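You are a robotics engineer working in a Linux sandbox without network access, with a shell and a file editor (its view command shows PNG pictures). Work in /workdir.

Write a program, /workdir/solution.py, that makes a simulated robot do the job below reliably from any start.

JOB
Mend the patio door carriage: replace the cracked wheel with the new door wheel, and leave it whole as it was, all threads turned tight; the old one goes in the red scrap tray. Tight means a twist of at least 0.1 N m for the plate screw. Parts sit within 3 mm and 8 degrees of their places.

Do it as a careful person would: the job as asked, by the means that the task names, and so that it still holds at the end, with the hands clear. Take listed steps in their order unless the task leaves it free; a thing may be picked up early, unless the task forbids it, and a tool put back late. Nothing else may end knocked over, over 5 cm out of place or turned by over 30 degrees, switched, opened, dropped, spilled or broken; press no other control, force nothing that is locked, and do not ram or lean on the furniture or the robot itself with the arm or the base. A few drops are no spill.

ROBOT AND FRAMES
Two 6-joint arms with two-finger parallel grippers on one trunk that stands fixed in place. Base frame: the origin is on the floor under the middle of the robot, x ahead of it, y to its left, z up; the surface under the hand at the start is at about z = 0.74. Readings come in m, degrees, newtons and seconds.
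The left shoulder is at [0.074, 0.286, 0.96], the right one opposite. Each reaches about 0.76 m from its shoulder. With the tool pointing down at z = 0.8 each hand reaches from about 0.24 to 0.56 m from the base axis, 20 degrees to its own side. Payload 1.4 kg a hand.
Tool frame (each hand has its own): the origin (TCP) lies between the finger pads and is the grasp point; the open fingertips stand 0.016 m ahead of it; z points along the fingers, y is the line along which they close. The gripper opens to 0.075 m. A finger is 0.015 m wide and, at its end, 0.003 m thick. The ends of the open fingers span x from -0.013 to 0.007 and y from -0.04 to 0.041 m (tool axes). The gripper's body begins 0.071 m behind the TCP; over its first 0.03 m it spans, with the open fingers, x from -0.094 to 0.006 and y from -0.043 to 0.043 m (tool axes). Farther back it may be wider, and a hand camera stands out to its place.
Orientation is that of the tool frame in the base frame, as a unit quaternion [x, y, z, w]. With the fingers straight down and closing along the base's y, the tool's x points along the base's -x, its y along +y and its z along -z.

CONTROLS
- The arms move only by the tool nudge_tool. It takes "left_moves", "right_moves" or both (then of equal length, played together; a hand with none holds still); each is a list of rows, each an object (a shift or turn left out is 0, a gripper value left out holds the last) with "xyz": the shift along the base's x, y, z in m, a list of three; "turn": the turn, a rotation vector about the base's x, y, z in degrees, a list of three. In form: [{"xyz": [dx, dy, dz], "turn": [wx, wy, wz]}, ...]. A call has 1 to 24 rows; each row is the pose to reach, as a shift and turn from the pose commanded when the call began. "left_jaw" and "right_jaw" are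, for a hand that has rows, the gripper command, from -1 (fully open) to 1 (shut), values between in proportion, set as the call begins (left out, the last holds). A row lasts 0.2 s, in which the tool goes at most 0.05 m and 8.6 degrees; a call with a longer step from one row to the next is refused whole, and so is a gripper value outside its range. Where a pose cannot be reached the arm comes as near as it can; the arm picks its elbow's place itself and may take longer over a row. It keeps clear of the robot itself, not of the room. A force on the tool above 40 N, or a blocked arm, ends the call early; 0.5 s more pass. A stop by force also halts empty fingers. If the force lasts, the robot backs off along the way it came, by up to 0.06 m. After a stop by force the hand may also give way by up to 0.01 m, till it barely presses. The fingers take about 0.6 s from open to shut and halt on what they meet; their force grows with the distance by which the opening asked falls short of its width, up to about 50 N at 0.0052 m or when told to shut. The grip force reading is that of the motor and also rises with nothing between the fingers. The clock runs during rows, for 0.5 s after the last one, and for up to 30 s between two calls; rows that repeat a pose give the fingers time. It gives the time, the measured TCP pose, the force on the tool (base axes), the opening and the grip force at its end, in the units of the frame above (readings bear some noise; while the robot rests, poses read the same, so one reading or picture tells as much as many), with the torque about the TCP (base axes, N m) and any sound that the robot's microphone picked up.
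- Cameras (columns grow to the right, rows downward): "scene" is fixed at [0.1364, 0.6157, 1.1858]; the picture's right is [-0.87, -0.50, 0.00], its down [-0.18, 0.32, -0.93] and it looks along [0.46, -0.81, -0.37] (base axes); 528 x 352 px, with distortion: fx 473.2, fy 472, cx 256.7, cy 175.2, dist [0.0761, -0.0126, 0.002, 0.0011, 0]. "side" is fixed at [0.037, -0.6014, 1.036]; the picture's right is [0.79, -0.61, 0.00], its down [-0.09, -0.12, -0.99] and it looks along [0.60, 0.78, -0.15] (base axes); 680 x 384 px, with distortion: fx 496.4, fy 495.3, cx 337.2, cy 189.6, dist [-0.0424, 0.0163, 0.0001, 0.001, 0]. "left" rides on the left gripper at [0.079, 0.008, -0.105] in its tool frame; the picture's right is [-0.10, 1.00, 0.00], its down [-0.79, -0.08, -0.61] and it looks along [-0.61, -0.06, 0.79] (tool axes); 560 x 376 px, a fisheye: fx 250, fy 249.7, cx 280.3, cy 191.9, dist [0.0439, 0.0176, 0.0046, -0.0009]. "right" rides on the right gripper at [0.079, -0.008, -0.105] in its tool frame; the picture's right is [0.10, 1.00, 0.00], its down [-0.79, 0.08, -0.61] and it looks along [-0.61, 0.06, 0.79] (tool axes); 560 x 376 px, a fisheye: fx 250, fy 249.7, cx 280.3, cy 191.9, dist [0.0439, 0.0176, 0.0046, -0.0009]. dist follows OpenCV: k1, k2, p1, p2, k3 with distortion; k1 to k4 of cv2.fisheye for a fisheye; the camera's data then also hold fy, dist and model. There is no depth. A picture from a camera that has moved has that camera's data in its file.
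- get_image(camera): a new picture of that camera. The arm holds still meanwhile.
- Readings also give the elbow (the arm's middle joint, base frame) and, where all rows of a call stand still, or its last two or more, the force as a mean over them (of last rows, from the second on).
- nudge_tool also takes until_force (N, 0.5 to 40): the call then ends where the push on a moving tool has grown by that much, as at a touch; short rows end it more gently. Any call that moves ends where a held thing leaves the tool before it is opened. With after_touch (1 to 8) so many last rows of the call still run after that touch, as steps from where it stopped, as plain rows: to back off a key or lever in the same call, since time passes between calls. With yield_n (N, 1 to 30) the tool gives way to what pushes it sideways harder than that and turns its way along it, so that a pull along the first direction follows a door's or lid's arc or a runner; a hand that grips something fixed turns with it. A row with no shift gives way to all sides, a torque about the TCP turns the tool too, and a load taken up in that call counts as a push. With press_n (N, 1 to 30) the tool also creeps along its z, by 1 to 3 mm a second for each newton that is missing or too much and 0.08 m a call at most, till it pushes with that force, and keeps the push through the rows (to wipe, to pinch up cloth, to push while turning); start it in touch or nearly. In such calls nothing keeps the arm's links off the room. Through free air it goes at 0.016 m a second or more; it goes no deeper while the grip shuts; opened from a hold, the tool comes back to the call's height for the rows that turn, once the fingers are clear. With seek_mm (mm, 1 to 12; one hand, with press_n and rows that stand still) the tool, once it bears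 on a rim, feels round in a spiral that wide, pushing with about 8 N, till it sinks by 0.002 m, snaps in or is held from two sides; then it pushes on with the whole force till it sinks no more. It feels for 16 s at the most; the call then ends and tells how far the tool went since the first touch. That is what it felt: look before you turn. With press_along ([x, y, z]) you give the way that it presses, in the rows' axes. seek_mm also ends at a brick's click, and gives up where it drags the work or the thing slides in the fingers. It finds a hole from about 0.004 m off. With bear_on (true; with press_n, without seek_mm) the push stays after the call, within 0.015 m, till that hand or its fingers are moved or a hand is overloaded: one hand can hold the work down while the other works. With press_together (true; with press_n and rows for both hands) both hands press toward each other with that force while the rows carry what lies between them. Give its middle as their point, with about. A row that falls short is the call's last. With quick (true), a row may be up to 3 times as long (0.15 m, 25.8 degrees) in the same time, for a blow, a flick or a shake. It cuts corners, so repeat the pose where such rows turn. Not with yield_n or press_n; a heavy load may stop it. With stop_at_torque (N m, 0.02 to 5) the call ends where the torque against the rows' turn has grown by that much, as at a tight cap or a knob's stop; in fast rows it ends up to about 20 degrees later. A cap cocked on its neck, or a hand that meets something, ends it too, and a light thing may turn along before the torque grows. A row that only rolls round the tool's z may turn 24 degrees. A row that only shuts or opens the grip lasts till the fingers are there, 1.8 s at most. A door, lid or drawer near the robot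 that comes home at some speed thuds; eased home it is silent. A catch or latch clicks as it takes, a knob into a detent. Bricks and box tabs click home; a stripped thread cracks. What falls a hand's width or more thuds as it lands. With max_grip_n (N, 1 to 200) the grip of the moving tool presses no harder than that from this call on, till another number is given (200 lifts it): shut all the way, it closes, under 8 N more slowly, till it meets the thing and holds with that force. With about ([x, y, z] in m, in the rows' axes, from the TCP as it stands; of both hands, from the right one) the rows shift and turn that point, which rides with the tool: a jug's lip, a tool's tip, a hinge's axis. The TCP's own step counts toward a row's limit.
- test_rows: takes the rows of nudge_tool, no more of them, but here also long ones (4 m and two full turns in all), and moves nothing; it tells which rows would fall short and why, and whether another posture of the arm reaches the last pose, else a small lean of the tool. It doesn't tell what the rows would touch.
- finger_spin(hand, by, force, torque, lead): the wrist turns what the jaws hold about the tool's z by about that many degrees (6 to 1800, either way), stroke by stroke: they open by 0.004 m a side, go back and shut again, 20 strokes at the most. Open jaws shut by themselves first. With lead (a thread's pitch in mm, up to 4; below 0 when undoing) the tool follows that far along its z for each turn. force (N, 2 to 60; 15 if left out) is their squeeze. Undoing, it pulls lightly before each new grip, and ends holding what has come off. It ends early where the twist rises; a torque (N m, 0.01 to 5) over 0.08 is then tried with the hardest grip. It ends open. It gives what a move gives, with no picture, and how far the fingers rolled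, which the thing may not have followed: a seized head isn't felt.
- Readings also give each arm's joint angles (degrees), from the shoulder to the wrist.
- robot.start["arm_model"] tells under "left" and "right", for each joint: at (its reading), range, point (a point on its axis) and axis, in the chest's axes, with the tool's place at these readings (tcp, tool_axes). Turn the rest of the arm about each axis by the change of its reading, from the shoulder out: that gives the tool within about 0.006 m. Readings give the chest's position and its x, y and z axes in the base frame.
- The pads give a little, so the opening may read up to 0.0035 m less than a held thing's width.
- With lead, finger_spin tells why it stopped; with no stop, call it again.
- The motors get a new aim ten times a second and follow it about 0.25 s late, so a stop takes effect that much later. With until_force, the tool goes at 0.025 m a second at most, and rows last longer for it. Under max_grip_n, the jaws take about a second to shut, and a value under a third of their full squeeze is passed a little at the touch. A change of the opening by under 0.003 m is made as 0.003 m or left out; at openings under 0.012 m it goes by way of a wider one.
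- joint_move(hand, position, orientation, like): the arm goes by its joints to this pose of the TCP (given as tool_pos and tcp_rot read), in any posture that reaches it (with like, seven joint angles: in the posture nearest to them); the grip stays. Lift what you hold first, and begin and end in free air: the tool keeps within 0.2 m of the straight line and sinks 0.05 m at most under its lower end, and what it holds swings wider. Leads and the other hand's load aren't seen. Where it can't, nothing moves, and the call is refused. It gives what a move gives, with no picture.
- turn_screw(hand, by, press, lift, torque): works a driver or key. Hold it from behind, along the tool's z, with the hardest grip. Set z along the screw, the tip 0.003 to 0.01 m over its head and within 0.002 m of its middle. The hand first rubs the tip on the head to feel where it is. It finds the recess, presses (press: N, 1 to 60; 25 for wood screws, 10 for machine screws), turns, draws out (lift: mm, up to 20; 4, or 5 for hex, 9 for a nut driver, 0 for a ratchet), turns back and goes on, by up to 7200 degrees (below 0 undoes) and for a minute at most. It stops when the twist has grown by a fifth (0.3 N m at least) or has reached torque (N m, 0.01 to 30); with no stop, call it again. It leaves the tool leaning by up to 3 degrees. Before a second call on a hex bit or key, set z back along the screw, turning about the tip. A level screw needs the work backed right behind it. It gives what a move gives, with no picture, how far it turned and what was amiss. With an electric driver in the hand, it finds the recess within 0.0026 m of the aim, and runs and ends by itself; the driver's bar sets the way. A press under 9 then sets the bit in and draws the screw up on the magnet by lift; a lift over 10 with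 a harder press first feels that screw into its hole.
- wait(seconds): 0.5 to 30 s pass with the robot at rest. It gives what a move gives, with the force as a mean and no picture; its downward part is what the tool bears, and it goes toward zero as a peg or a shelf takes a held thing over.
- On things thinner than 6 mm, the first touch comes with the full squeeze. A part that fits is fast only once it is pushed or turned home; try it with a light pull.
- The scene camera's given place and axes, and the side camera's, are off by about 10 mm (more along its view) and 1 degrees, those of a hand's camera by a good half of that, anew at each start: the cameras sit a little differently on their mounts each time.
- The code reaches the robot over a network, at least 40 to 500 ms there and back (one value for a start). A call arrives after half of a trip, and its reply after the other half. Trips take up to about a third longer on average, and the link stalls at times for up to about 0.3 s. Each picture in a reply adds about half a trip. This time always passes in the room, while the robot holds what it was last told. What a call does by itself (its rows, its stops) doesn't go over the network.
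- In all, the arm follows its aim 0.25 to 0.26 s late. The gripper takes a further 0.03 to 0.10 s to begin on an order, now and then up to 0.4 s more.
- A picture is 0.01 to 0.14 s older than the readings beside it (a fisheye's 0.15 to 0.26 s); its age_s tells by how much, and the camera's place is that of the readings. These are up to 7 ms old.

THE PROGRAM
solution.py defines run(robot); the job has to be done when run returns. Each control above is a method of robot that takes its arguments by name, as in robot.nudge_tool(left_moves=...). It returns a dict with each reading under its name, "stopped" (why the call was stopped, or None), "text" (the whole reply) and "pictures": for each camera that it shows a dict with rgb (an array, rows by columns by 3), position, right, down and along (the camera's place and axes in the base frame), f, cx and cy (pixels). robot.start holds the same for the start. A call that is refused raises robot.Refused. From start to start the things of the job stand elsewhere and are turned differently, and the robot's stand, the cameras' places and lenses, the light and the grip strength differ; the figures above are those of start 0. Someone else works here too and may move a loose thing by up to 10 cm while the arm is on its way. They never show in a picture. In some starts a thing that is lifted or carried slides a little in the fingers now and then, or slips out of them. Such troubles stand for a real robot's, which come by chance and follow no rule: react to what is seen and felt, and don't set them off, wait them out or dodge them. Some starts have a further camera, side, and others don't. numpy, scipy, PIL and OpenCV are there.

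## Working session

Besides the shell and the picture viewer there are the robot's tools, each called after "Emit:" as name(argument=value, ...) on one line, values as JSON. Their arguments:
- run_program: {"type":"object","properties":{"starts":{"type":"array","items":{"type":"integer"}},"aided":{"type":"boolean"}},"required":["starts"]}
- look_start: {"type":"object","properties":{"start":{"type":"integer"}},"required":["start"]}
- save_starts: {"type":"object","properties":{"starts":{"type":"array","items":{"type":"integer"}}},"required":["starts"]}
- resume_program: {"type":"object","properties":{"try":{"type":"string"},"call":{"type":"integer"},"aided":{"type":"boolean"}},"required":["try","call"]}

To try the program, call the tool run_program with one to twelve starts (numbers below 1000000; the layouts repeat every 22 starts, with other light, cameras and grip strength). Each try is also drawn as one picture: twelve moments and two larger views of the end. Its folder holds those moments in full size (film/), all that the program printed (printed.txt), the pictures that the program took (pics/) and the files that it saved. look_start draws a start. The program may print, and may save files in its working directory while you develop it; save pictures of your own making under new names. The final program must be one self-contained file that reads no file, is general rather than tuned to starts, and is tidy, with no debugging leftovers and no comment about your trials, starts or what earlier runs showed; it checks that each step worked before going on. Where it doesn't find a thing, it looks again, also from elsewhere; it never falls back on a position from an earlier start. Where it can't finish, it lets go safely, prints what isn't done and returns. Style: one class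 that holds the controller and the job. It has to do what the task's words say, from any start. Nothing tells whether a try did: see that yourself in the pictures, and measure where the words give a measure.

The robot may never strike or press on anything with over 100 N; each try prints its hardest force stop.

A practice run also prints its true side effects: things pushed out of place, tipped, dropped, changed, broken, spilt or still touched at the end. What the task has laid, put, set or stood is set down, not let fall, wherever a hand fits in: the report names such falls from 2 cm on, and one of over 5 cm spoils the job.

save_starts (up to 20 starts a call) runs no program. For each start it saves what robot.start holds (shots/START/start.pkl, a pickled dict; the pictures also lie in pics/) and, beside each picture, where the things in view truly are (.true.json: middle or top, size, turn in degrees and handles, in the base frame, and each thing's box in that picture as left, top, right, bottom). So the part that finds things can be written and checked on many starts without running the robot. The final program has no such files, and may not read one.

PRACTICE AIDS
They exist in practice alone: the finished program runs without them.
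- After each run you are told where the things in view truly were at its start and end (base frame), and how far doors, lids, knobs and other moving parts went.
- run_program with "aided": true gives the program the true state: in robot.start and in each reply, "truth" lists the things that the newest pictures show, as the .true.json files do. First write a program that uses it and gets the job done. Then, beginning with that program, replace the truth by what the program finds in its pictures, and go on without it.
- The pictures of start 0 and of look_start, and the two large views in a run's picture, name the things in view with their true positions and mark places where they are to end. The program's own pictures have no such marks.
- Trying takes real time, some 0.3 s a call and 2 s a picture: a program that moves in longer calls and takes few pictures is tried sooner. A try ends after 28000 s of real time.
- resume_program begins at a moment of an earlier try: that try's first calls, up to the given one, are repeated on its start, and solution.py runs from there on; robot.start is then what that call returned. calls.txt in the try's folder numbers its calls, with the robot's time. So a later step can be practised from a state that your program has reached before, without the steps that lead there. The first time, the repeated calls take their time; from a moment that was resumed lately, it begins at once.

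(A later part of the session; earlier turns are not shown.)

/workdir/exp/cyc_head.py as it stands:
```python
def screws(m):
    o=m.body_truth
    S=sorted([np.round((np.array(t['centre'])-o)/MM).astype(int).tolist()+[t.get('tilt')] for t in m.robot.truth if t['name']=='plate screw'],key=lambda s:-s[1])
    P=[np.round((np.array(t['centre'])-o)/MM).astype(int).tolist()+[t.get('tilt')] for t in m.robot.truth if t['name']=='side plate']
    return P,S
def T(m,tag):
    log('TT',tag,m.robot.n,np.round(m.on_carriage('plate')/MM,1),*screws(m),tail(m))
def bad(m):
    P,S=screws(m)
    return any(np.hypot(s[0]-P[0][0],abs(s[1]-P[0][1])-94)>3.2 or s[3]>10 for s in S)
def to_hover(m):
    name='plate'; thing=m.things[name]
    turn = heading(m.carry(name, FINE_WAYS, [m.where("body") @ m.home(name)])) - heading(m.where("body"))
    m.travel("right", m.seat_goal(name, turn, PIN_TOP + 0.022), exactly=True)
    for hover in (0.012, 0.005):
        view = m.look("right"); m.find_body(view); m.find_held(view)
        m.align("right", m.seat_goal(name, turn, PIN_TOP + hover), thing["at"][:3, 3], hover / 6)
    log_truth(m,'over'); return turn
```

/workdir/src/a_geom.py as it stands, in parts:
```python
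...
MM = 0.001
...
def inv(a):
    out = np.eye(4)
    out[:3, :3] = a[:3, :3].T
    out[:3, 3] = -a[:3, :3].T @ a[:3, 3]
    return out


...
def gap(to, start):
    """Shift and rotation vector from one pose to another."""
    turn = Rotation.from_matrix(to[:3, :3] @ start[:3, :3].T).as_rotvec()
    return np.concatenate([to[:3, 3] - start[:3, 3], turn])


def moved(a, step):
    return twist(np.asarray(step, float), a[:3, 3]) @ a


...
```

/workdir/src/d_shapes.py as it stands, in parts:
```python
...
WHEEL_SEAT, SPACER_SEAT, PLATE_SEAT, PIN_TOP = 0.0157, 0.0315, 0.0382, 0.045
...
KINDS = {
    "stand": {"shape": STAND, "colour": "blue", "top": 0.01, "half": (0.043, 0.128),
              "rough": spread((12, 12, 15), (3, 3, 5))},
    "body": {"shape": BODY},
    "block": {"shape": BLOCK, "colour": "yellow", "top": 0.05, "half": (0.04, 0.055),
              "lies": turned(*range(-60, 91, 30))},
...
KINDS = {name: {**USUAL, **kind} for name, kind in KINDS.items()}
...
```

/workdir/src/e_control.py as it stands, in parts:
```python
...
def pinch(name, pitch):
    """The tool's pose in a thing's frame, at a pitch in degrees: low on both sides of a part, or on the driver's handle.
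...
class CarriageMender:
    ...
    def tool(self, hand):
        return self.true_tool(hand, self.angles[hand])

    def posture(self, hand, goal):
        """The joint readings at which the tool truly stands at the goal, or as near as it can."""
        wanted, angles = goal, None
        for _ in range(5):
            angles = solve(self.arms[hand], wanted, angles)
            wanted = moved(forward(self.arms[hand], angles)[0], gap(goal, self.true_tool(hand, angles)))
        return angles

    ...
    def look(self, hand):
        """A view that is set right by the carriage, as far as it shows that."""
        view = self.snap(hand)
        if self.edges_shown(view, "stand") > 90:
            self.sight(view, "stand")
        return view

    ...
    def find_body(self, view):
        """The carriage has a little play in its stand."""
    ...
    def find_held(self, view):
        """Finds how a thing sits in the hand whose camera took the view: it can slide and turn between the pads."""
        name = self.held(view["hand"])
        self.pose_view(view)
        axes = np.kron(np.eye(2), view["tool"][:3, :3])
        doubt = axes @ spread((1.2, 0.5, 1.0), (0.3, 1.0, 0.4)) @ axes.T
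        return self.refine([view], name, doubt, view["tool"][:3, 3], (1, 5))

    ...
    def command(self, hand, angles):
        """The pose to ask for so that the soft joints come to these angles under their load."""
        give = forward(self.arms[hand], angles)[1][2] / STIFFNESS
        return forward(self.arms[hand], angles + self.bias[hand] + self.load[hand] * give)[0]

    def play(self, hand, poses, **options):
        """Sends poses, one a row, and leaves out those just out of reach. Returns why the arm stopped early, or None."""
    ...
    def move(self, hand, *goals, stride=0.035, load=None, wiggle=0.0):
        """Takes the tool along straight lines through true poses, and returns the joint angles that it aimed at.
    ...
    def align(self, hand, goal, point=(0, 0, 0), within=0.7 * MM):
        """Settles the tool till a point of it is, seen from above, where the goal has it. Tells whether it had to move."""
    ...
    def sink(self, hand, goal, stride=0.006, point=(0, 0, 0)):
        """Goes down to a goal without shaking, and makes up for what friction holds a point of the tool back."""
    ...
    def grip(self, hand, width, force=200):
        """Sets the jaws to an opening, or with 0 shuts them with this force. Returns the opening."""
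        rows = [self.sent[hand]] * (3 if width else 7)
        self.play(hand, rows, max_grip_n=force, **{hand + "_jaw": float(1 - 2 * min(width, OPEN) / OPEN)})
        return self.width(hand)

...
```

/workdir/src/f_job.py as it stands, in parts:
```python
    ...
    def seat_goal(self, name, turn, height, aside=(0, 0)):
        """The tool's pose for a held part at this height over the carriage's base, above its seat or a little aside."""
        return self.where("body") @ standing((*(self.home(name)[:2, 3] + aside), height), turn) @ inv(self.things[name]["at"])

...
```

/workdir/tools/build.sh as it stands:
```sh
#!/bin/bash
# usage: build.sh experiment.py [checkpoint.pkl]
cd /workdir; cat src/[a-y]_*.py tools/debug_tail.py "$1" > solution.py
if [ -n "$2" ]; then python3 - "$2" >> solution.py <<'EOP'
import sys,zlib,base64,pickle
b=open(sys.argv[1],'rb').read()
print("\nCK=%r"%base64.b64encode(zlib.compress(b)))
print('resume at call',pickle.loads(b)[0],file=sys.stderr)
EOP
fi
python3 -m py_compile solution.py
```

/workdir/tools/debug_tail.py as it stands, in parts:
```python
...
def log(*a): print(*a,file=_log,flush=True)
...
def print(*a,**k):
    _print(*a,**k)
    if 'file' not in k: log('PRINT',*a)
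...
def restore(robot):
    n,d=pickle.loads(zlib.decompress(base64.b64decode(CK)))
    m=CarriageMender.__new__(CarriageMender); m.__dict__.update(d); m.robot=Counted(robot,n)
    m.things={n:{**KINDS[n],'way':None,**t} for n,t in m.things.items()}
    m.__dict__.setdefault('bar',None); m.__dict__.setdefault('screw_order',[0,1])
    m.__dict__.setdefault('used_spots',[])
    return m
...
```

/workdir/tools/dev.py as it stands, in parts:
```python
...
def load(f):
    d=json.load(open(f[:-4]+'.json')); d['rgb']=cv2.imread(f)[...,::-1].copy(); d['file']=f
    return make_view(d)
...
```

Emit:
resume_program(try="runs/041_start40", call=252, aided=true)

```text
start 40: the program ran to its end; ended at 651 s after 1 calls; force stops 0; side effects: bog cover is still touched; picture: runs/042_start40/film.png
truly, at the start (base frame, m): door wheel middle [0.374, -0.301, 0.748], turned 32.0 degrees; door wheel middle [0.484, -0.19, 0.764], turned -90.0 degrees; side plate middle [0.49, -0.15, 0.788], turned -90.0 degrees; plate screw middle [0.49, -0.056, 0.782], turned -90.0 degrees; plate screw middle [0.49, -0.244, 0.782], turned -90.0 degrees; cracked wheel middle [0.484, -0.11, 0.764], turned -90.0 degrees; red scrap tray top [0.621, -0.002, 0.744], turned -3.0 degrees; electric cross screwdriver middle [0.597, -0.351, 0.899], turned -83.0 degrees; carriage body middle [0.49, -0.15, 0.767], turned -90.0 degrees; way bar (green end pushed in: it drives in; red: o middle [0.593, -0.352, 0.848], slid to 0.005 (shut -0.005, open 0.005); electric cross screwdriver shaft middle [0.598, -0.351, 0.795], turned to -0.0 degrees (shut 0.0, open 360.0); tool block middle [0.598, -0.351, 0.775], turned -83.0 degrees; scrap tray middle [0.621, -0.002, 0.754], turned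 -93.0 degrees
truly, at the end (base frame, m): door wheel middle [0.484, -0.111, 0.764], turned 40.0 degrees; spacer ring middle [0.484, -0.11, 0.775], turned -90.0 degrees; door wheel middle [0.484, -0.19, 0.764], turned -90.0 degrees; spacer ring middle [0.484, -0.19, 0.775], turned -90.0 degrees; side plate middle [0.49, -0.151, 0.792], turned -90.0 degrees; plate screw middle [0.49, -0.056, 0.786], turned 58.0 degrees; plate screw middle [0.499, -0.248, 0.787], turned -175.0 degrees; cracked wheel middle [0.622, -0.002, 0.752], turned -73.0 degrees; red scrap tray top [0.621, -0.002, 0.744], turned -3.0 degrees; carriage body middle [0.49, -0.15, 0.767], turned -90.0 degrees; scrap tray middle [0.621, -0.002, 0.754], turned -93.0 degrees; electric cross screwdriver shaft middle [0.599, -0.351, 0.795], turned to 12046.2 degrees (shut 0.0, open 360.0); tool block middle [0.599, -0.351, 0.775], turned -82.0 degrees; way bar (green end pushed in: it drives in; red: o middle [0.605, -0.351, 0.848], slid to -0.005 (shut -0.005, open 0.005); electric cross screwdriver middle [0.601, -0.351, 0.899], turned -83.0 degrees; leaflet middle [0.806, -0.099, 0.873], turned -92.0 degrees
truly, parts that move: way bar (green end pushed in: it drives in; red: o slides from -5 (shut) to 5 (open) mm: 5 at the start, -5 to 5 on the way, -5 at the end; electric cross screwdriver shaft turns from 0 (shut) to 360 (open) degrees: -0 at the start, -0 to 12046.2 on the way, 12046.2 at the end
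```

```bash
cd /workdir; grep "^TT" runs/042_start40/log.txt
```

```text
TT seek 253 [ 0.4 -0.2 42.4] [[0, -1, 52, 0]] [[0, 94, 46, 0], [9, -98, 47, 1]] 
```

```bash
cd /workdir && cat exp/cyc_head.py > exp/e20.py; cat >> exp/e20.py <<'EOF'
def run(robot):
    m=restore(robot); turn=m.turn; name='plate'; weight=KINDS[name]['weight']
    try:
        for h in np.arange(44,34,-0.5):
            m.play('right',[m.command('right',m.posture('right',m.seat_goal(name,turn,h*MM)))]); T(m,'down %s'%h)
    except Exception: print(traceback.format_exc()[-600:])
EOF
tools/build.sh exp/e20.py runs/041_start40/ck_hover.pkl
```

```text
resume at call 252
```

Emit:
resume_program(try="runs/041_start40", call=252, aided=true)

```text
start 40: the program ran to its end; ended at 672 s after 20 calls; force stops 0; side effects: bog cover is still touched; picture: runs/043_start40/film.png
truly, at the start (base frame, m): door wheel middle [0.374, -0.301, 0.748], turned 32.0 degrees; door wheel middle [0.484, -0.19, 0.764], turned -90.0 degrees; side plate middle [0.49, -0.15, 0.788], turned -90.0 degrees; plate screw middle [0.49, -0.056, 0.782], turned -90.0 degrees; plate screw middle [0.49, -0.244, 0.782], turned -90.0 degrees; cracked wheel middle [0.484, -0.11, 0.764], turned -90.0 degrees; red scrap tray top [0.621, -0.002, 0.744], turned -3.0 degrees; electric cross screwdriver middle [0.597, -0.351, 0.899], turned -83.0 degrees; carriage body middle [0.49, -0.15, 0.767], turned -90.0 degrees; way bar (green end pushed in: it drives in; red: o middle [0.593, -0.352, 0.848], slid to 0.005 (shut -0.005, open 0.005); electric cross screwdriver shaft middle [0.598, -0.351, 0.795], turned to -0.0 degrees (shut 0.0, open 360.0); tool block middle [0.598, -0.351, 0.775], turned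 -83.0 degrees; scrap tray middle [0.621, -0.002, 0.754], turned -93.0 degrees
truly, at the end (base frame, m): door wheel middle [0.483, -0.11, 0.764], turned 41.0 degrees; spacer ring middle [0.484, -0.11, 0.775], turned -90.0 degrees; door wheel middle [0.484, -0.19, 0.764], turned -90.0 degrees; spacer ring middle [0.484, -0.19, 0.775], turned -90.0 degrees; side plate middle [0.49, -0.151, 0.789], turned -90.0 degrees; plate screw middle [0.49, -0.056, 0.786], turned 61.0 degrees; plate screw middle [0.49, -0.244, 0.786], turned -158.0 degrees; cracked wheel middle [0.622, -0.002, 0.752], turned -73.0 degrees; red scrap tray top [0.621, -0.002, 0.744], turned -3.0 degrees; carriage body middle [0.49, -0.15, 0.767], turned -90.0 degrees; scrap tray middle [0.621, -0.002, 0.754], turned -93.0 degrees; electric cross screwdriver shaft middle [0.599, -0.351, 0.795], turned to 12046.2 degrees (shut 0.0, open 360.0); tool block middle [0.599, -0.351, 0.775], turned -82.0 degrees; way bar (green end pushed in: it drives in; red: o middle [0.605, -0.351, 0.848], slid to -0.005 (shut -0.005, open 0.005); electric cross screwdriver middle [0.601, -0.351, 0.899], turned -83.0 degrees; leaflet middle [0.806, -0.099, 0.873], turned -92.0 degrees
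truly, parts that move: way bar (green end pushed in: it drives in; red: o slides from -5 (shut) to 5 (open) mm: 5 at the start, -5 to 5 on the way, -5 at the end; electric cross screwdriver shaft turns from 0 (shut) to 360 (open) degrees: -0 at the start, -0 to 12046.2 on the way, 12046.2 at the end
```

```bash
cd /workdir; grep "^TT" runs/043_start40/log.txt
```

```text
TT down 44.0 253 [ 0.4  0.6 46.9] [[0, 0, 57, 0]] [[1, 93, 51, 0], [1, -95, 51, 0]] 
TT down 43.5 254 [ 0.5  0.4 46.7] [[1, 0, 57, 0]] [[1, 93, 51, 0], [1, -95, 51, 0]] 
TT down 43.0 255 [ 0.3  0.6 46.5] [[0, 0, 56, 0]] [[1, 93, 50, 0], [1, -95, 50, 0]] 
TT down 42.5 256 [ 0.5  0.3 46.3] [[0, 0, 56, 0]] [[1, 93, 50, 0], [1, -95, 50, 0]] 
TT down 42.0 257 [ 1.   0.3 46. ] [[1, 0, 56, 0]] [[2, 93, 50, 0], [1, -94, 50, 0]] 
TT down 41.5 258 [ 1.   0.3 46. ] [[1, 0, 56, 0]] [[2, 93, 50, 0], [1, -95, 50, 0]] 
TT down 41.0 259 [ 0.5  1.3 45.4] [[1, 0, 55, 0]] [[2, 93, 50, 0], [1, -95, 49, 0]] 
TT down 40.5 260 [ 0.4  0.3 43.8] [[0, 0, 54, 0]] [[1, 93, 48, 0], [0, -94, 47, 0]] 
TT down 40.0 261 [-0.2  0.5 42.8] [[0, 0, 53, 0]] [[-1, 94, 47, 0], [0, -94, 47, 0]] 
TT down 39.5 262 [-0.1  0.2 42.8] [[0, 0, 53, 0]] [[-1, 94, 47, 0], [0, -94, 47, 0]] 
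TT down 39.0 263 [-0.2  0.8 40.7] [[0, 0, 51, 0]] [[0, 94, 46, 0], [0, -94, 46, 0]] 
TT down 38.5 264 [-0.1  0.6 40.8] [[0, 0, 51, 0]] [[0, 94, 46, 0], [0, -94, 46, 0]] 
TT down 38.0 265 [-0.1  0.6 40.7] [[0, 0, 51, 0]] [[0, 94, 46, 0], [0, -94, 46, 0]] 
TT down 37.5 266 [ 0.2  0.5 40.6] [[0, 0, 51, 0]] [[0, 94, 46, 0], [0, -94, 46, 0]] 
TT down 37.0 267 [ 0.2  0.5 40.6] [[0, 0, 51, 0]] [[0, 94, 46, 0], [0, -94, 46, 0]] 
TT down 36.5 268 [ 0.2  0.5 40.5] [[0, 0, 51, 0]] [[0, 94, 46, 0], [0, -94, 46, 0]] 
TT down 36.0 269 [ 0.1 -0.1 40.1] [[0, 0, 50, 0]] [[0, 94, 46, 0], [0, -94, 46, 0]] 
TT down 35.5 270 [ 0.4 -0.1 40. ] [[0, 0, 50, 0]] [[0, 94, 46, 0], [0, -94, 46, 0]] 
TT down 35.0 271 [ 0.  -0.5 39.2] [[0, -1, 49, 0]] [[0, 94, 46, 0], [0, -94, 46, 0]] 
TT down 34.5 272 [ 0.1 -0.5 39.2] [[0, -1, 49, 0]] [[0, 94, 46, 0], [0, -94, 46, 0]] 
```

```bash
cd /workdir && cat >> exp/cyc_head.py <<'EOF'
def cycles(m,down,count):
    turn=m.turn; name='plate'; weight=KINDS[name]['weight']; rng=np.random.default_rng(SEED)
    try:
        for k in range(count):
            aside=rng.normal(size=2)*0.5*MM
            down(m,k,lambda h:m.seat_goal(name,turn,h*MM,aside),weight)
            if bad(m): log('TT BAD at',k); break
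            m.move("right", m.seat_goal(name, turn, PIN_TOP+0.008), stride=0.004, load=weight+1); m.load['right']=weight
            if bad(m): T(m,'BAD going up'); break
            view = m.look("right"); m.find_body(view); m.find_held(view)
            m.align("right", m.seat_goal(name, turn, PIN_TOP + 0.005), m.things[name]["at"][:3, 3], 0.8*MM); T(m,'up')
            if bad(m): break
    except Exception: print(traceback.format_exc()[-600:])
def plain(m,k,at,weight):
    m.move("right", at(38.2), stride=0.005, load=weight-1.5); T(m,'plain')
def shaken(m,k,at,weight):
    m.move("right", at(42), stride=0.003, load=weight, wiggle=0.6); T(m,'seek')
    if not bad(m): plain(m,k,at,weight)
EOF
cat exp/cyc_head.py > exp/e21.py; cat >> exp/e21.py <<'EOF'
SEED=1
def run(robot):
    cycles(restore(robot),lambda m,k,*a:(plain if k<12 else shaken)(m,k,*a),24)
EOF
tools/build.sh exp/e21.py runs/041_start40/ck_hover.pkl
```

```text
resume at call 252
```

Emit:
resume_program(try="runs/041_start40", call=252, aided=true)

```text
start 40: the program ran to its end; ended at 773 s after 47 calls; force stops 0; side effects: bog cover is still touched; picture: runs/044_start40/film.png
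truly, at the start (base frame, m): door wheel middle [0.374, -0.301, 0.748], turned 32.0 degrees; door wheel middle [0.484, -0.19, 0.764], turned -90.0 degrees; side plate middle [0.49, -0.15, 0.788], turned -90.0 degrees; plate screw middle [0.49, -0.056, 0.782], turned -90.0 degrees; plate screw middle [0.49, -0.244, 0.782], turned -90.0 degrees; cracked wheel middle [0.484, -0.11, 0.764], turned -90.0 degrees; red scrap tray top [0.621, -0.002, 0.744], turned -3.0 degrees; electric cross screwdriver middle [0.597, -0.351, 0.899], turned -83.0 degrees; carriage body middle [0.49, -0.15, 0.767], turned -90.0 degrees; way bar (green end pushed in: it drives in; red: o middle [0.593, -0.352, 0.848], slid to 0.005 (shut -0.005, open 0.005); electric cross screwdriver shaft middle [0.598, -0.351, 0.795], turned to -0.0 degrees (shut 0.0, open 360.0); tool block middle [0.598, -0.351, 0.775], turned -83.0 degrees; scrap tray middle [0.621, -0.002, 0.754], turned -93.0 degrees
truly, at the end (base frame, m): door wheel middle [0.484, -0.11, 0.764], turned 43.0 degrees; spacer ring middle [0.484, -0.111, 0.775], turned -89.0 degrees; door wheel middle [0.483, -0.19, 0.764], turned -89.0 degrees; spacer ring middle [0.484, -0.19, 0.775], turned -91.0 degrees; side plate middle [0.49, -0.15, 0.791], turned -90.0 degrees; plate screw middle [0.495, -0.052, 0.787], turned 77.0 degrees; plate screw middle [0.49, -0.244, 0.786], turned -146.0 degrees; cracked wheel middle [0.622, -0.002, 0.752], turned -73.0 degrees; red scrap tray top [0.621, -0.002, 0.744], turned -3.0 degrees; carriage body middle [0.49, -0.15, 0.767], turned -90.0 degrees; scrap tray middle [0.621, -0.002, 0.754], turned -93.0 degrees; electric cross screwdriver shaft middle [0.599, -0.351, 0.795], turned to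 12046.2 degrees (shut 0.0, open 360.0); tool block middle [0.599, -0.351, 0.775], turned -82.0 degrees; way bar (green end pushed in: it drives in; red: o middle [0.605, -0.351, 0.848], slid to -0.005 (shut -0.005, open 0.005); electric cross screwdriver middle [0.601, -0.351, 0.899], turned -83.0 degrees; leaflet middle [0.806, -0.099, 0.873], turned -92.0 degrees
truly, parts that move: way bar (green end pushed in: it drives in; red: o slides from -5 (shut) to 5 (open) mm: 5 at the start, -5 to 5 on the way, -5 at the end; electric cross screwdriver shaft turns from 0 (shut) to 360 (open) degrees: -0 at the start, -0 to 12046.2 on the way, 12046.2 at the end
```

```bash
cd /workdir; grep "^TT" runs/044_start40/log.txt
```

```text
TT plain 253 [-0.3  0.6 38.3] [[0, 0, 48, 0]] [[0, 94, 46, 0], [0, -94, 46, 0]] 
TT up 258 [-0.4 -0.3 49. ] [[0, -2, 59, 0]] [[1, 93, 53, 0], [0, -95, 53, 0]] 
TT plain 259 [-0.9 -0.5 39.5] [[-1, -1, 49, 0]] [[0, 94, 46, 0], [0, -94, 46, 0]] 
TT up 262 [-0.   0.1 50.6] [[0, -1, 61, 0]] [[0, 94, 55, 0], [1, -94, 55, 0]] 
TT plain 263 [-1.2 -0.1 37.6] [[-1, -1, 48, 0]] [[0, 94, 46, 0], [0, -94, 46, 0]] 
TT up 270 [ 0.4  0.1 48.9] [[0, -1, 59, 0]] [[0, 94, 53, 0], [1, -94, 52, 0]] 
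TT plain 271 [-0.7 -0.9 37.7] [[-1, -1, 48, 0]] [[0, 94, 46, 0], [0, -94, 46, 0]] 
TT up 274 [ 0.  -0.4 50. ] [[0, -1, 60, 0]] [[1, 94, 54, 0], [0, -94, 54, 0]] 
TT plain 275 [-0.4 -0.3 38.2] [[-1, -1, 48, 0]] [[0, 94, 46, 0], [0, -94, 46, 0]] 
TT up 280 [ 0.1 -0.1 50.9] [[0, -1, 60, 0]] [[1, 94, 55, 0], [1, -94, 54, 0]] 
TT plain 281 [-0.8  0.3 38.3] [[-1, -1, 48, 0]] [[0, 94, 46, 0], [0, -94, 46, 0]] 
TT up 285 [ 0.4  0.1 49.8] [[1, -1, 60, 0]] [[0, 94, 54, 0], [0, -95, 54, 0]] 
TT plain 286 [-1.2 -0.8 38.8] [[-1, -1, 49, 0]] [[0, 94, 46, 0], [0, -94, 46, 0]] 
TT up 289 [ 0.2  0.2 50.6] [[1, -1, 61, 0]] [[1, 94, 55, 0], [1, -94, 54, 0]] 
TT plain 290 [-1.3 -0.1 37.9] [[-1, -1, 48, 0]] [[0, 94, 46, 0], [0, -94, 46, 0]] 
TT up 294 [-0.1  0.2 49.4] [[0, 0, 59, 0]] [[1, 94, 54, 0], [0, -94, 53, 0]] 
TT plain 295 [-1.3 -0.8 38.1] [[-1, -1, 49, 0]] [[0, 94, 46, 0], [0, -94, 46, 0]] 
TT up 298 [ 0.4 -0.1 51.4] [[0, -1, 61, 0]] [[1, 94, 56, 0], [1, -94, 55, 0]] 
TT plain 299 [-0.4  0.8 40.6] [[0, 0, 51, 1]] [[5, 97, 47, 1], [0, -94, 46, 0]] 
TT BAD at 9
```

```bash
cd /workdir && cat >> exp/cyc_head.py <<'EOF'
def regrip(m,at):
    m.move("right", at(38.2), stride=0.005, load=0.0); m.grip('right',0,40); m.load['right']=2.7
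def loosed(m,k,at,weight):
    m.align("right", at(47), m.things['plate']["at"][:3, 3], 0.8*MM); T(m,'ready')
    m.grip('right',0.051+0.005); T(m,'loosed')
    if not bad(m): regrip(m,at)
def light(m,k,at,weight):
    m.grip('right',0,4); T(m,'light %s'%m.state['right_grip_force'])
    plain(m,k,at,weight); m.grip('right',0,40)
EOF
cat exp/cyc_head.py > exp/e22.py; cat >> exp/e22.py <<'EOF'
SEED=2
def run(robot):
    cycles(restore(robot),loosed,24)
EOF
tools/build.sh exp/e22.py runs/041_start40/ck_hover.pkl
```

```text
resume at call 252
```

Emit:
resume_program(try="runs/041_start40", call=252, aided=true)

```text
start 40: the program ran to its end; ended at 694 s after 16 calls; force stops 0; side effects: none; picture: runs/045_start40/film.png
truly, at the start (base frame, m): door wheel middle [0.374, -0.301, 0.748], turned 32.0 degrees; door wheel middle [0.484, -0.19, 0.764], turned -90.0 degrees; side plate middle [0.49, -0.15, 0.788], turned -90.0 degrees; plate screw middle [0.49, -0.056, 0.782], turned -90.0 degrees; plate screw middle [0.49, -0.244, 0.782], turned -90.0 degrees; cracked wheel middle [0.484, -0.11, 0.764], turned -90.0 degrees; red scrap tray top [0.621, -0.002, 0.744], turned -3.0 degrees; electric cross screwdriver middle [0.597, -0.351, 0.899], turned -83.0 degrees; carriage body middle [0.49, -0.15, 0.767], turned -90.0 degrees; way bar (green end pushed in: it drives in; red: o middle [0.593, -0.352, 0.848], slid to 0.005 (shut -0.005, open 0.005); electric cross screwdriver shaft middle [0.598, -0.351, 0.795], turned to -0.0 degrees (shut 0.0, open 360.0); tool block middle [0.598, -0.351, 0.775], turned -83.0 degrees; scrap tray middle [0.621, -0.002, 0.754], turned -93.0 degrees
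truly, at the end (base frame, m): door wheel middle [0.483, -0.11, 0.764], turned 40.0 degrees; spacer ring middle [0.484, -0.11, 0.775], turned -90.0 degrees; door wheel middle [0.484, -0.19, 0.764], turned -90.0 degrees; spacer ring middle [0.484, -0.19, 0.775], turned -90.0 degrees; side plate middle [0.489, -0.149, 0.788], turned -90.0 degrees; plate screw middle [0.49, -0.056, 0.786], turned 73.0 degrees; plate screw middle [0.49, -0.244, 0.786], turned -119.0 degrees; cracked wheel middle [0.622, -0.002, 0.752], turned -73.0 degrees; red scrap tray top [0.621, -0.002, 0.744], turned -3.0 degrees; carriage body middle [0.49, -0.15, 0.767], turned -90.0 degrees; scrap tray middle [0.621, -0.002, 0.754], turned -93.0 degrees; way bar (green end pushed in: it drives in; red: o middle [0.605, -0.351, 0.848], slid to -0.005 (shut -0.005, open 0.005); electric cross screwdriver shaft middle [0.599, -0.351, 0.795], turned to 12046.2 degrees (shut 0.0, open 360.0); tool block middle [0.599, -0.351, 0.775], turned -82.0 degrees; electric cross screwdriver middle [0.601, -0.351, 0.899], turned -83.0 degrees; leaflet middle [0.806, -0.099, 0.873], turned -92.0 degrees
truly, parts that move: way bar (green end pushed in: it drives in; red: o slides from -5 (shut) to 5 (open) mm: 5 at the start, -5 to 5 on the way, -5 at the end; electric cross screwdriver shaft turns from 0 (shut) to 360 (open) degrees: -0 at the start, -0 to 12046.2 on the way, 12046.2 at the end
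Traceback (most recent call last):
  File "solution.py", line 1854, in cycles
    m.move("right", m.seat_goal(name, turn, PIN_TOP+0.008), stride=0.004, load=weight+1); m.load['right']=weight
    ~~~~~~^^^^^^^^^^^^^^^^^^^^^^^^^^^^^^^^^^^^^^^^^^^^^^^^^^^^^^^^^^^^^^^^^^^^^^^^^^^^^^
  File "solution.py", line 1040, in move
    raise Trouble(f"the {name} slipped out of the fingers", name)
<run_path>.Trouble: the plate slipped out of the fingers
```

```bash
cd /workdir; grep "^TT" runs/045_start40/log.txt
```

```text
TT ready 254 [ 0.1 -0.9 46.3] [[0, -1, 56, 0]] [[1, 92, 50, 0], [0, -96, 50, 0]] 
TT loosed 255 [ 0.1 -0.6 46.5] [[0, 0, 48, 0]] [[0, 94, 46, 0], [0, -94, 46, 0]] 
TT up 261 [-0.1 -0.2 50.3] [[0, -1, 60, 0]] [[1, 93, 54, 0], [0, -95, 54, 0]] 
TT ready 263 [-0.8 -1.1 45.8] [[-1, -2, 55, 0]] [[0, 92, 49, 0], [-1, -96, 50, 0]] 
TT loosed 264 [ 1.2 -0.2 48.8] [[-1, 0, 48, 0]] [[0, 94, 46, 0], [0, -94, 46, 0]] 
```

```bash
cd /workdir && tail -22 runs/045_start40/log.txt | cut -c1-250
```

```text
   align [-0.1 -0.2  0.3]
TT up 261 [-0.1 -0.2 50.3] [[0, -1, 60, 0]] [[1, 93, 54, 0], [0, -95, 54, 0]] 
   align [0.  1.  3.3]
      play 262 right 13 [-0.4, -1.1, -1.9, -0.1, 0.2, -0.0] [0.6, 0.7, -2.3] 0.0517   
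   align [-0.5 -1.2 -1.7]
      play 263 right 13 [-0.6, 0.3, -1.2, -0.1, 0.1, -0.2] [-0.4, 0.5, -2.9] 0.0517   
   align [-0.6  0.1 -1.2]
TT ready 263 [-0.8 -1.1 45.8] [[-1, -2, 55, 0]] [[0, 92, 49, 0], [-1, -96, 50, 0]] 
      play 264 right 3 [1.6, 0.9, 2.8, 0.2, -0.6, -0.1] [-0.4, -0.3, 0.5] 0.0566  {'max_grip_n': 200, 'right_jaw': -0.4933333333333332} 
TT loosed 264 [ 1.2 -0.2 48.8] [[-1, 0, 48, 0]] [[0, 94, 46, 0], [0, -94, 46, 0]] 
      play 265 right 7 [-0.6, -0.5, 3.1, 0.0, -0.2, -0.3] [0.0, 0.7, 0.0] 0.0566   
      play 266 right 7 [-0.9, 0.5, 2.5, 0.2, 0.2, 0.1] [0.8, 0.5, 1.1] 0.0517  {'max_grip_n': 40, 'right_jaw': 1.0} 
      play 267 right 11 [7.2, 1.7, 14.3, 0.7, -2.1, -0.1] [1.8, 0.1, -0.2] 0.0 stopped in row 11 (right hand): the held thing left the tool; the commanded pose is now the measured one  stopped in row 11 (right hand): the held thing left the tool; the
      play 268 right 3 [-0.9, -1.5, 0.5, -0.2, 0.4, 0.2] [-0.7, -0.5, -0.3] 0.065  {'max_grip_n': 200, 'right_jaw': -0.7333333333333334} 
PRINT Traceback (most recent call last):
  File "solution.py", line 1854, in cycles
    m.move("right", m.seat_goal(name, turn, PIN_TOP+0.008), stride=0.004, load=weight+1); m.load['right']=weight
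    ~~~~~~^^^^^^^^^^^^^^^^^^^^^^^^^^^^^^^^^^^^^^^^^^^^^^^^^^^^^^^^^^^^^^^^^^^^^^^^^^^^^^
  File "solution.py", line 1040, in move
    raise Trouble(f"the {name} slipped out of the fingers", name)
<run_path>.Trouble: the plate slipped out of the fingers
```

```bash
cd /workdir && cat >> exp/cyc_head.py <<'EOF'
def regrip(m,at):
    m.load['right']=0.0; m.sink("right", at(38.2)); m.grip('right',0,40)
    g=at(38.2); slip = gap(inv(m.tool('right')) @ g, np.eye(4)) * (1, 0, 1, 0, 1, 0)
    m.things['plate']['at']=moved(np.eye(4), slip) @ inv(pinch('plate',m.things['plate']['way'][1])); m.load['right']=2.7
EOF
cat exp/cyc_head.py > exp/e22.py; cat >> exp/e22.py <<'EOF'
SEED=2
def run(robot):
    cycles(restore(robot),loosed,24)
EOF
tools/build.sh exp/e22.py runs/041_start40/ck_hover.pkl
```

```text
resume at call 252
```

Emit:
resume_program(try="runs/041_start40", call=252, aided=true)

```text
start 40: the program ran to its end; ended at 729 s after 30 calls; force stops 0; side effects: none; picture: runs/046_start40/film.png
truly, at the start (base frame, m): door wheel middle [0.374, -0.301, 0.748], turned 32.0 degrees; door wheel middle [0.484, -0.19, 0.764], turned -90.0 degrees; side plate middle [0.49, -0.15, 0.788], turned -90.0 degrees; plate screw middle [0.49, -0.056, 0.782], turned -90.0 degrees; plate screw middle [0.49, -0.244, 0.782], turned -90.0 degrees; cracked wheel middle [0.484, -0.11, 0.764], turned -90.0 degrees; red scrap tray top [0.621, -0.002, 0.744], turned -3.0 degrees; electric cross screwdriver middle [0.597, -0.351, 0.899], turned -83.0 degrees; carriage body middle [0.49, -0.15, 0.767], turned -90.0 degrees; way bar (green end pushed in: it drives in; red: o middle [0.593, -0.352, 0.848], slid to 0.005 (shut -0.005, open 0.005); electric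 cross screwdriver shaft middle [0.598, -0.351, 0.795], turned to -0.0 degrees (shut 0.0, open 360.0); tool block middle [0.598, -0.351, 0.775], turned -83.0 degrees; scrap tray middle [0.621, -0.002, 0.754], turned -93.0 degrees
truly, at the end (base frame, m): door wheel middle [0.483, -0.111, 0.764], turned 40.0 degrees; spacer ring middle [0.484, -0.111, 0.775], turned -90.0 degrees; door wheel middle [0.484, -0.19, 0.764], turned -90.0 degrees; spacer ring middle [0.484, -0.19, 0.775], turned -90.0 degrees; side plate middle [0.489, -0.15, 0.788], turned -90.0 degrees; plate screw middle [0.49, -0.056, 0.786], turned 78.0 degrees; plate screw middle [0.49, -0.244, 0.786], turned 152.0 degrees; cracked wheel middle [0.622, -0.002, 0.752], turned -73.0 degrees; red scrap tray top [0.621, -0.002, 0.744], turned -3.0 degrees; carriage body middle [0.49, -0.15, 0.767], turned -90.0 degrees; scrap tray middle [0.621, -0.002, 0.754], turned -93.0 degrees; way bar (green end pushed in: it drives in; red: o middle [0.605, -0.351, 0.848], slid to -0.005 (shut -0.005, open 0.005); electric cross screwdriver shaft middle [0.599, -0.351, 0.795], turned to 12046.2 degrees (shut 0.0, open 360.0); tool block middle [0.599, -0.351, 0.775], turned -82.0 degrees; electric cross screwdriver middle [0.601, -0.351, 0.899], turned -83.0 degrees; leaflet middle [0.806, -0.099, 0.873], turned -92.0 degrees
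truly, parts that move: way bar (green end pushed in: it drives in; red: o slides from -5 (shut) to 5 (open) mm: 5 at the start, -5 to 5 on the way, -5 at the end; electric cross screwdriver shaft turns from 0 (shut) to 360 (open) degrees: -0 at the start, -0 to 12046.2 on the way, 12046.2 at the end
Traceback (most recent call last):
  File "solution.py", line 1854, in cycles
    m.move("right", m.seat_goal(name, turn, PIN_TOP+0.008), stride=0.004, load=weight+1); m.load['right']=weight
    ~~~~~~^^^^^^^^^^^^^^^^^^^^^^^^^^^^^^^^^^^^^^^^^^^^^^^^^^^^^^^^^^^^^^^^^^^^^^^^^^^^^^
  File "solution.py", line 1040, in move
    raise Trouble(f"the {name} slipped out of the fingers", name)
<run_path>.Trouble: the plate slipped out of the fingers
```

```bash
cd /workdir; grep "^TT" runs/046_start40/log.txt | grep -v "TT up"
```

```text
TT ready 254 [ 0.1 -0.9 46.3] [[0, -1, 56, 0]] [[1, 92, 50, 0], [0, -96, 50, 0]] 
TT loosed 255 [ 0.1 -0.6 46.5] [[0, 0, 48, 0]] [[0, 94, 46, 0], [0, -94, 46, 0]] 
TT ready 266 [ 0.1 -1.8 46.8] [[0, -2, 56, 0]] [[1, 92, 50, 0], [0, -96, 50, 0]] 
TT loosed 267 [-0.  -1.1 46.7] [[-1, 0, 48, 0]] [[0, 94, 46, 0], [0, -94, 46, 0]] 
TT ready 275 [ 0.9  0.4 48.7] [[1, 1, 59, 0]] [[1, 95, 53, 0], [2, -93, 53, 0]] 
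TT loosed 276 [ 2.9  1.4 49.9] [[-1, -1, 48, 0]] [[0, 94, 46, 0], [0, -94, 46, 0]] 
```

```bash
cd /workdir && grep -v "^snap\|^body\|^sight" runs/046_start40/log.txt | tail -42 | cut -c1-200
```

```text
   align [ 0.3  1.  -0.3]
      play 266 right 13 [0.4, -0.5, -0.3, -0.1, 0.1, -0.0] [0.7, 0.1, -1.8] 0.0517   
   align [ 0.4 -0.5 -0.2]
TT ready 266 [ 0.1 -1.8 46.8] [[0, -2, 56, 0]] [[1, 92, 50, 0], [0, -96, 50, 0]] 
      play 267 right 3 [-0.0, 0.4, -0.2, -0.1, 0.1, 0.1] [0.4, 0.4, -0.7] 0.0559  {'max_grip_n': 200, 'right_jaw': -0.4933333333333332} 
TT loosed 267 [-0.  -1.1 46.7] [[-1, 0, 48, 0]] [[0, 94, 46, 0], [0, -94, 46, 0]] 
      play 268 right 6 [-0.0, 0.3, 4.3, 0.2, -0.3, -0.0] [0.8, 0.9, -0.4] 0.0559   
   sink [0.1, -0.3, -4.2, -0.2, 0.3, 0.0]
      play 269 right 2 [-1.1, 0.7, 4.3, 0.2, -0.2, -0.1] [-1.2, -0.8, -0.3] 0.0559   
   sink [1.0, -0.4, -1.3, -0.1, -0.0, 0.1]
      play 270 right 2 [-1.4, 0.3, 2.1, 0.3, 0.0, -0.2] [-0.5, -0.5, 0.2] 0.0559   
   sink [0.6, 0.3, 1.7, -0.1, -0.2, 0.1]
      play 271 right 7 [-1.0, 1.2, 2.4, 0.5, 0.0, -0.2] [-0.3, 0.9, -0.2] 0.0517  {'max_grip_n': 40, 'right_jaw': 1.0} 
      play 272 right 12 [0.4, 0.6, -8.7, 0.3, 0.4, -0.1] [0.5, 0.8, -3.3] 0.0517   
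refine plate 1 0.89 223 [-1.1, -0.3, -1.5, -0.5, 0.1, 0.6] 1
   align [-0.7 -0.4 -6.3]
      play 274 right 13 [-0.0, -0.1, -1.1, 0.0, -0.0, -0.0] [1.1, 0.4, -3.8] 0.0517   
   align [-0.  -0.1 -1.1]
TT up 274 [-0.  -0.1 48.9] [[0, 0, 58, 0]] [[1, 94, 52, 0], [1, -93, 52, 0]] 
   align [-0.9 -0.7  1.9]
      play 275 right 13 [-0.0, -0.3, 1.7, 0.0, -0.0, 0.1] [-0.7, 0.3, -1.9] 0.0517   
   align [-0.  -0.2  1.7]
TT ready 275 [ 0.9  0.4 48.7] [[1, 1, 59, 0]] [[1, 95, 53, 0], [2, -93, 53, 0]] 
      play 276 right 3 [1.9, 0.8, 2.5, 0.2, -0.6, -0.1] [0.9, 1.2, -0.4] 0.0559  {'max_grip_n': 200, 'right_jaw': -0.4933333333333332} 
TT loosed 276 [ 2.9  1.4 49.9] [[-1, -1, 48, 0]] [[0, 94, 46, 0], [0, -94, 46, 0]] 
      play 277 right 6 [1.7, 1.1, 8.4, 0.2, -0.5, 0.1] [-0.6, 0.7, 2.3] 0.0559   
   sink [-1.6, -1.3, -8.1, -0.2, 0.5, -0.1]
      play 278 right 3 [3.2, 0.9, 13.8, 0.4, -0.7, -0.0] [0.4, 0.6, 5.7] 0.0559   
   sink [-2.0, -0.4, -7.8, -0.3, 0.4, 0.1]
      play 279 right 3 [4.7, 1.8, 18.9, 0.5, -1.1, 0.0] [1.2, 1.1, 7.5] 0.0559   
   sink [-2.0, -1.1, -7.2, -0.2, 0.5, -0.0]
      play 280 right 7 [5.9, -0.8, 18.5, 0.2, -1.7, 0.0] [-0.6, -1.3, 6.2] 0.0  {'max_grip_n': 40, 'right_jaw': 1.0} 
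      play 281 right 18 [6.4, 2.4, 9.9, 0.8, -1.8, -0.3] [0.7, 0.6, 0.5] 0.0   
      play 282 right 3 [-2.8, -1.1, -3.7, -0.3, 0.8, 0.1] [-0.4, -0.4, -0.4] 0.0646  {'max_grip_n': 200, 'right_jaw': -0.7333333333333334} 
PRINT Traceback (most recent call last):
  File "solution.py", line 1854, in cycles
    m.move("right", m.seat_goal(name, turn, PIN_TOP+0.008), stride=0.004, load=weight+1); m.load['right']=weight
    ~~~~~~^^^^^^^^^^^^^^^^^^^^^^^^^^^^^^^^^^^^^^^^^^^^^^^^^^^^^^^^^^^^^^^^^^^^^^^^^^^^^^
  File "solution.py", line 1040, in move
    raise Trouble(f"the {name} slipped out of the fingers", name)
<run_path>.Trouble: the plate slipped out of the fingers
```

```bash
cd /workdir && sed -i "s/m.load\['right'\]=0.0; m.sink(\"right\", at(38.2))/m.load['right']=0.0; m.grip('right',0.067); m.sink(\"right\", at(38.2))/" exp/cyc_head.py; cat exp/cyc_head.py > exp/e22.py; cat >> exp/e22.py <<'EOF'
SEED=3
def run(robot):
    cycles(restore(robot),loosed,30)
EOF
tools/build.sh exp/e22.py runs/041_start40/ck_hover.pkl
```

```text
resume at call 252
```

Emit:
resume_program(try="runs/041_start40", call=252, aided=true)

```text
start 40: the program ran to its end; ended at 663 s after 5 calls; force stops 0; side effects: none; picture: runs/047_start40/film.png
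truly, at the start (base frame, m): door wheel middle [0.374, -0.301, 0.748], turned 32.0 degrees; door wheel middle [0.484, -0.19, 0.764], turned -90.0 degrees; side plate middle [0.49, -0.15, 0.788], turned -90.0 degrees; plate screw middle [0.49, -0.056, 0.782], turned -90.0 degrees; plate screw middle [0.49, -0.244, 0.782], turned -90.0 degrees; cracked wheel middle [0.484, -0.11, 0.764], turned -90.0 degrees; red scrap tray top [0.621, -0.002, 0.744], turned -3.0 degrees; electric cross screwdriver middle [0.597, -0.351, 0.899], turned -83.0 degrees; carriage body middle [0.49, -0.15, 0.767], turned -90.0 degrees; way bar (green end pushed in: it drives in; red: o middle [0.593, -0.352, 0.848], slid to 0.005 (shut -0.005, open 0.005); electric cross screwdriver shaft middle [0.598, -0.351, 0.795], turned to -0.0 degrees (shut 0.0, open 360.0); tool block middle [0.598, -0.351, 0.775], turned -83.0 degrees; scrap tray middle [0.621, -0.002, 0.754], turned -93.0 degrees
truly, at the end (base frame, m): door wheel middle [0.483, -0.11, 0.764], turned 40.0 degrees; spacer ring middle [0.484, -0.11, 0.775], turned -90.0 degrees; door wheel middle [0.484, -0.19, 0.764], turned -90.0 degrees; spacer ring middle [0.484, -0.19, 0.775], turned -90.0 degrees; side plate middle [0.494, -0.152, 0.792], turned -90.0 degrees; plate screw middle [0.494, -0.058, 0.787], turned 62.0 degrees; plate screw middle [0.494, -0.246, 0.787], turned -160.0 degrees; cracked wheel middle [0.622, -0.002, 0.752], turned -73.0 degrees; red scrap tray top [0.621, -0.002, 0.744], turned -3.0 degrees; carriage body middle [0.49, -0.15, 0.767], turned -90.0 degrees; scrap tray middle [0.621, -0.002, 0.754], turned -93.0 degrees; electric cross screwdriver shaft middle [0.599, -0.351, 0.795], turned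 to 12046.2 degrees (shut 0.0, open 360.0); tool block middle [0.599, -0.351, 0.775], turned -82.0 degrees; way bar (green end pushed in: it drives in; red: o middle [0.605, -0.351, 0.848], slid to -0.005 (shut -0.005, open 0.005); electric cross screwdriver middle [0.601, -0.351, 0.899], turned -83.0 degrees; leaflet middle [0.806, -0.099, 0.873], turned -92.0 degrees
truly, parts that move: way bar (green end pushed in: it drives in; red: o slides from -5 (shut) to 5 (open) mm: 5 at the start, -5 to 5 on the way, -5 at the end; electric cross screwdriver shaft turns from 0 (shut) to 360 (open) degrees: -0 at the start, -0 to 12046.2 on the way, 12046.2 at the end
```

```bash
cd /workdir; grep "^TT" runs/047_start40/log.txt | grep -v "TT up"
```

```text
TT ready 256 [ 2.1 -1.3 48.4] [[2, -2, 58, 0]] [[3, 92, 52, 0], [3, -96, 52, 0]] 
TT loosed 257 [ 2.2 -1.2 46.8] [[4, -2, 52, 12]] [[4, 92, 47, 14], [4, -96, 47, 15]] 
TT BAD at 0
```

```bash
cd /workdir && cat exp/cyc_head.py > exp/e23.py; cat >> exp/e23.py <<'EOF'
SEED=1
def run(robot):
    cycles(restore(robot),light,30)
EOF
tools/build.sh exp/e23.py runs/041_start40/ck_hover.pkl
```

```text
resume at call 252
```

Emit:
resume_program(try="runs/041_start40", call=252, aided=true)

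```text
start 40: the program ran to its end; ended at 983 s after 128 calls; force stops 0; side effects: bog cover is still touched; picture: runs/048_start40/film.png
truly, at the start (base frame, m): door wheel middle [0.374, -0.301, 0.748], turned 32.0 degrees; door wheel middle [0.484, -0.19, 0.764], turned -90.0 degrees; side plate middle [0.49, -0.15, 0.788], turned -90.0 degrees; plate screw middle [0.49, -0.056, 0.782], turned -90.0 degrees; plate screw middle [0.49, -0.244, 0.782], turned -90.0 degrees; cracked wheel middle [0.484, -0.11, 0.764], turned -90.0 degrees; red scrap tray top [0.621, -0.002, 0.744], turned -3.0 degrees; electric cross screwdriver middle [0.597, -0.351, 0.899], turned -83.0 degrees; carriage body middle [0.49, -0.15, 0.767], turned -90.0 degrees; way bar (green end pushed in: it drives in; red: o middle [0.593, -0.352, 0.848], slid to 0.005 (shut -0.005, open 0.005); electric cross screwdriver shaft middle [0.598, -0.351, 0.795], turned to -0.0 degrees (shut 0.0, open 360.0); tool block middle [0.598, -0.351, 0.775], turned -83.0 degrees; scrap tray middle [0.621, -0.002, 0.754], turned -93.0 degrees
truly, at the end (base frame, m): door wheel middle [0.483, -0.111, 0.764], turned 41.0 degrees; spacer ring middle [0.484, -0.111, 0.775], turned -90.0 degrees; door wheel middle [0.483, -0.191, 0.764], turned -90.0 degrees; spacer ring middle [0.483, -0.191, 0.775], turned -90.0 degrees; side plate middle [0.489, -0.151, 0.79], turned -90.0 degrees; plate screw middle [0.49, -0.056, 0.786], turned 23.0 degrees; plate screw middle [0.485, -0.248, 0.787], turned -113.0 degrees; cracked wheel middle [0.622, -0.002, 0.752], turned -73.0 degrees; red scrap tray top [0.621, -0.002, 0.744], turned -3.0 degrees; carriage body middle [0.49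, -0.15, 0.767], turned -90.0 degrees; scrap tray middle [0.621, -0.002, 0.754], turned -93.0 degrees; electric cross screwdriver shaft middle [0.599, -0.351, 0.795], turned to 12046.2 degrees (shut 0.0, open 360.0); tool block middle [0.599, -0.351, 0.775], turned -82.0 degrees; way bar (green end pushed in: it drives in; red: o middle [0.605, -0.351, 0.848], slid to -0.005 (shut -0.005, open 0.005); electric cross screwdriver middle [0.601, -0.351, 0.899], turned -83.0 degrees; leaflet middle [0.806, -0.099, 0.873], turned -92.0 degrees
truly, parts that move: way bar (green end pushed in: it drives in; red: o slides from -5 (shut) to 5 (open) mm: 5 at the start, -5 to 5 on the way, -5 at the end; electric cross screwdriver shaft turns from 0 (shut) to 360 (open) degrees: -0 at the start, -0 to 12046.2 on the way, 12046.2 at the end
```

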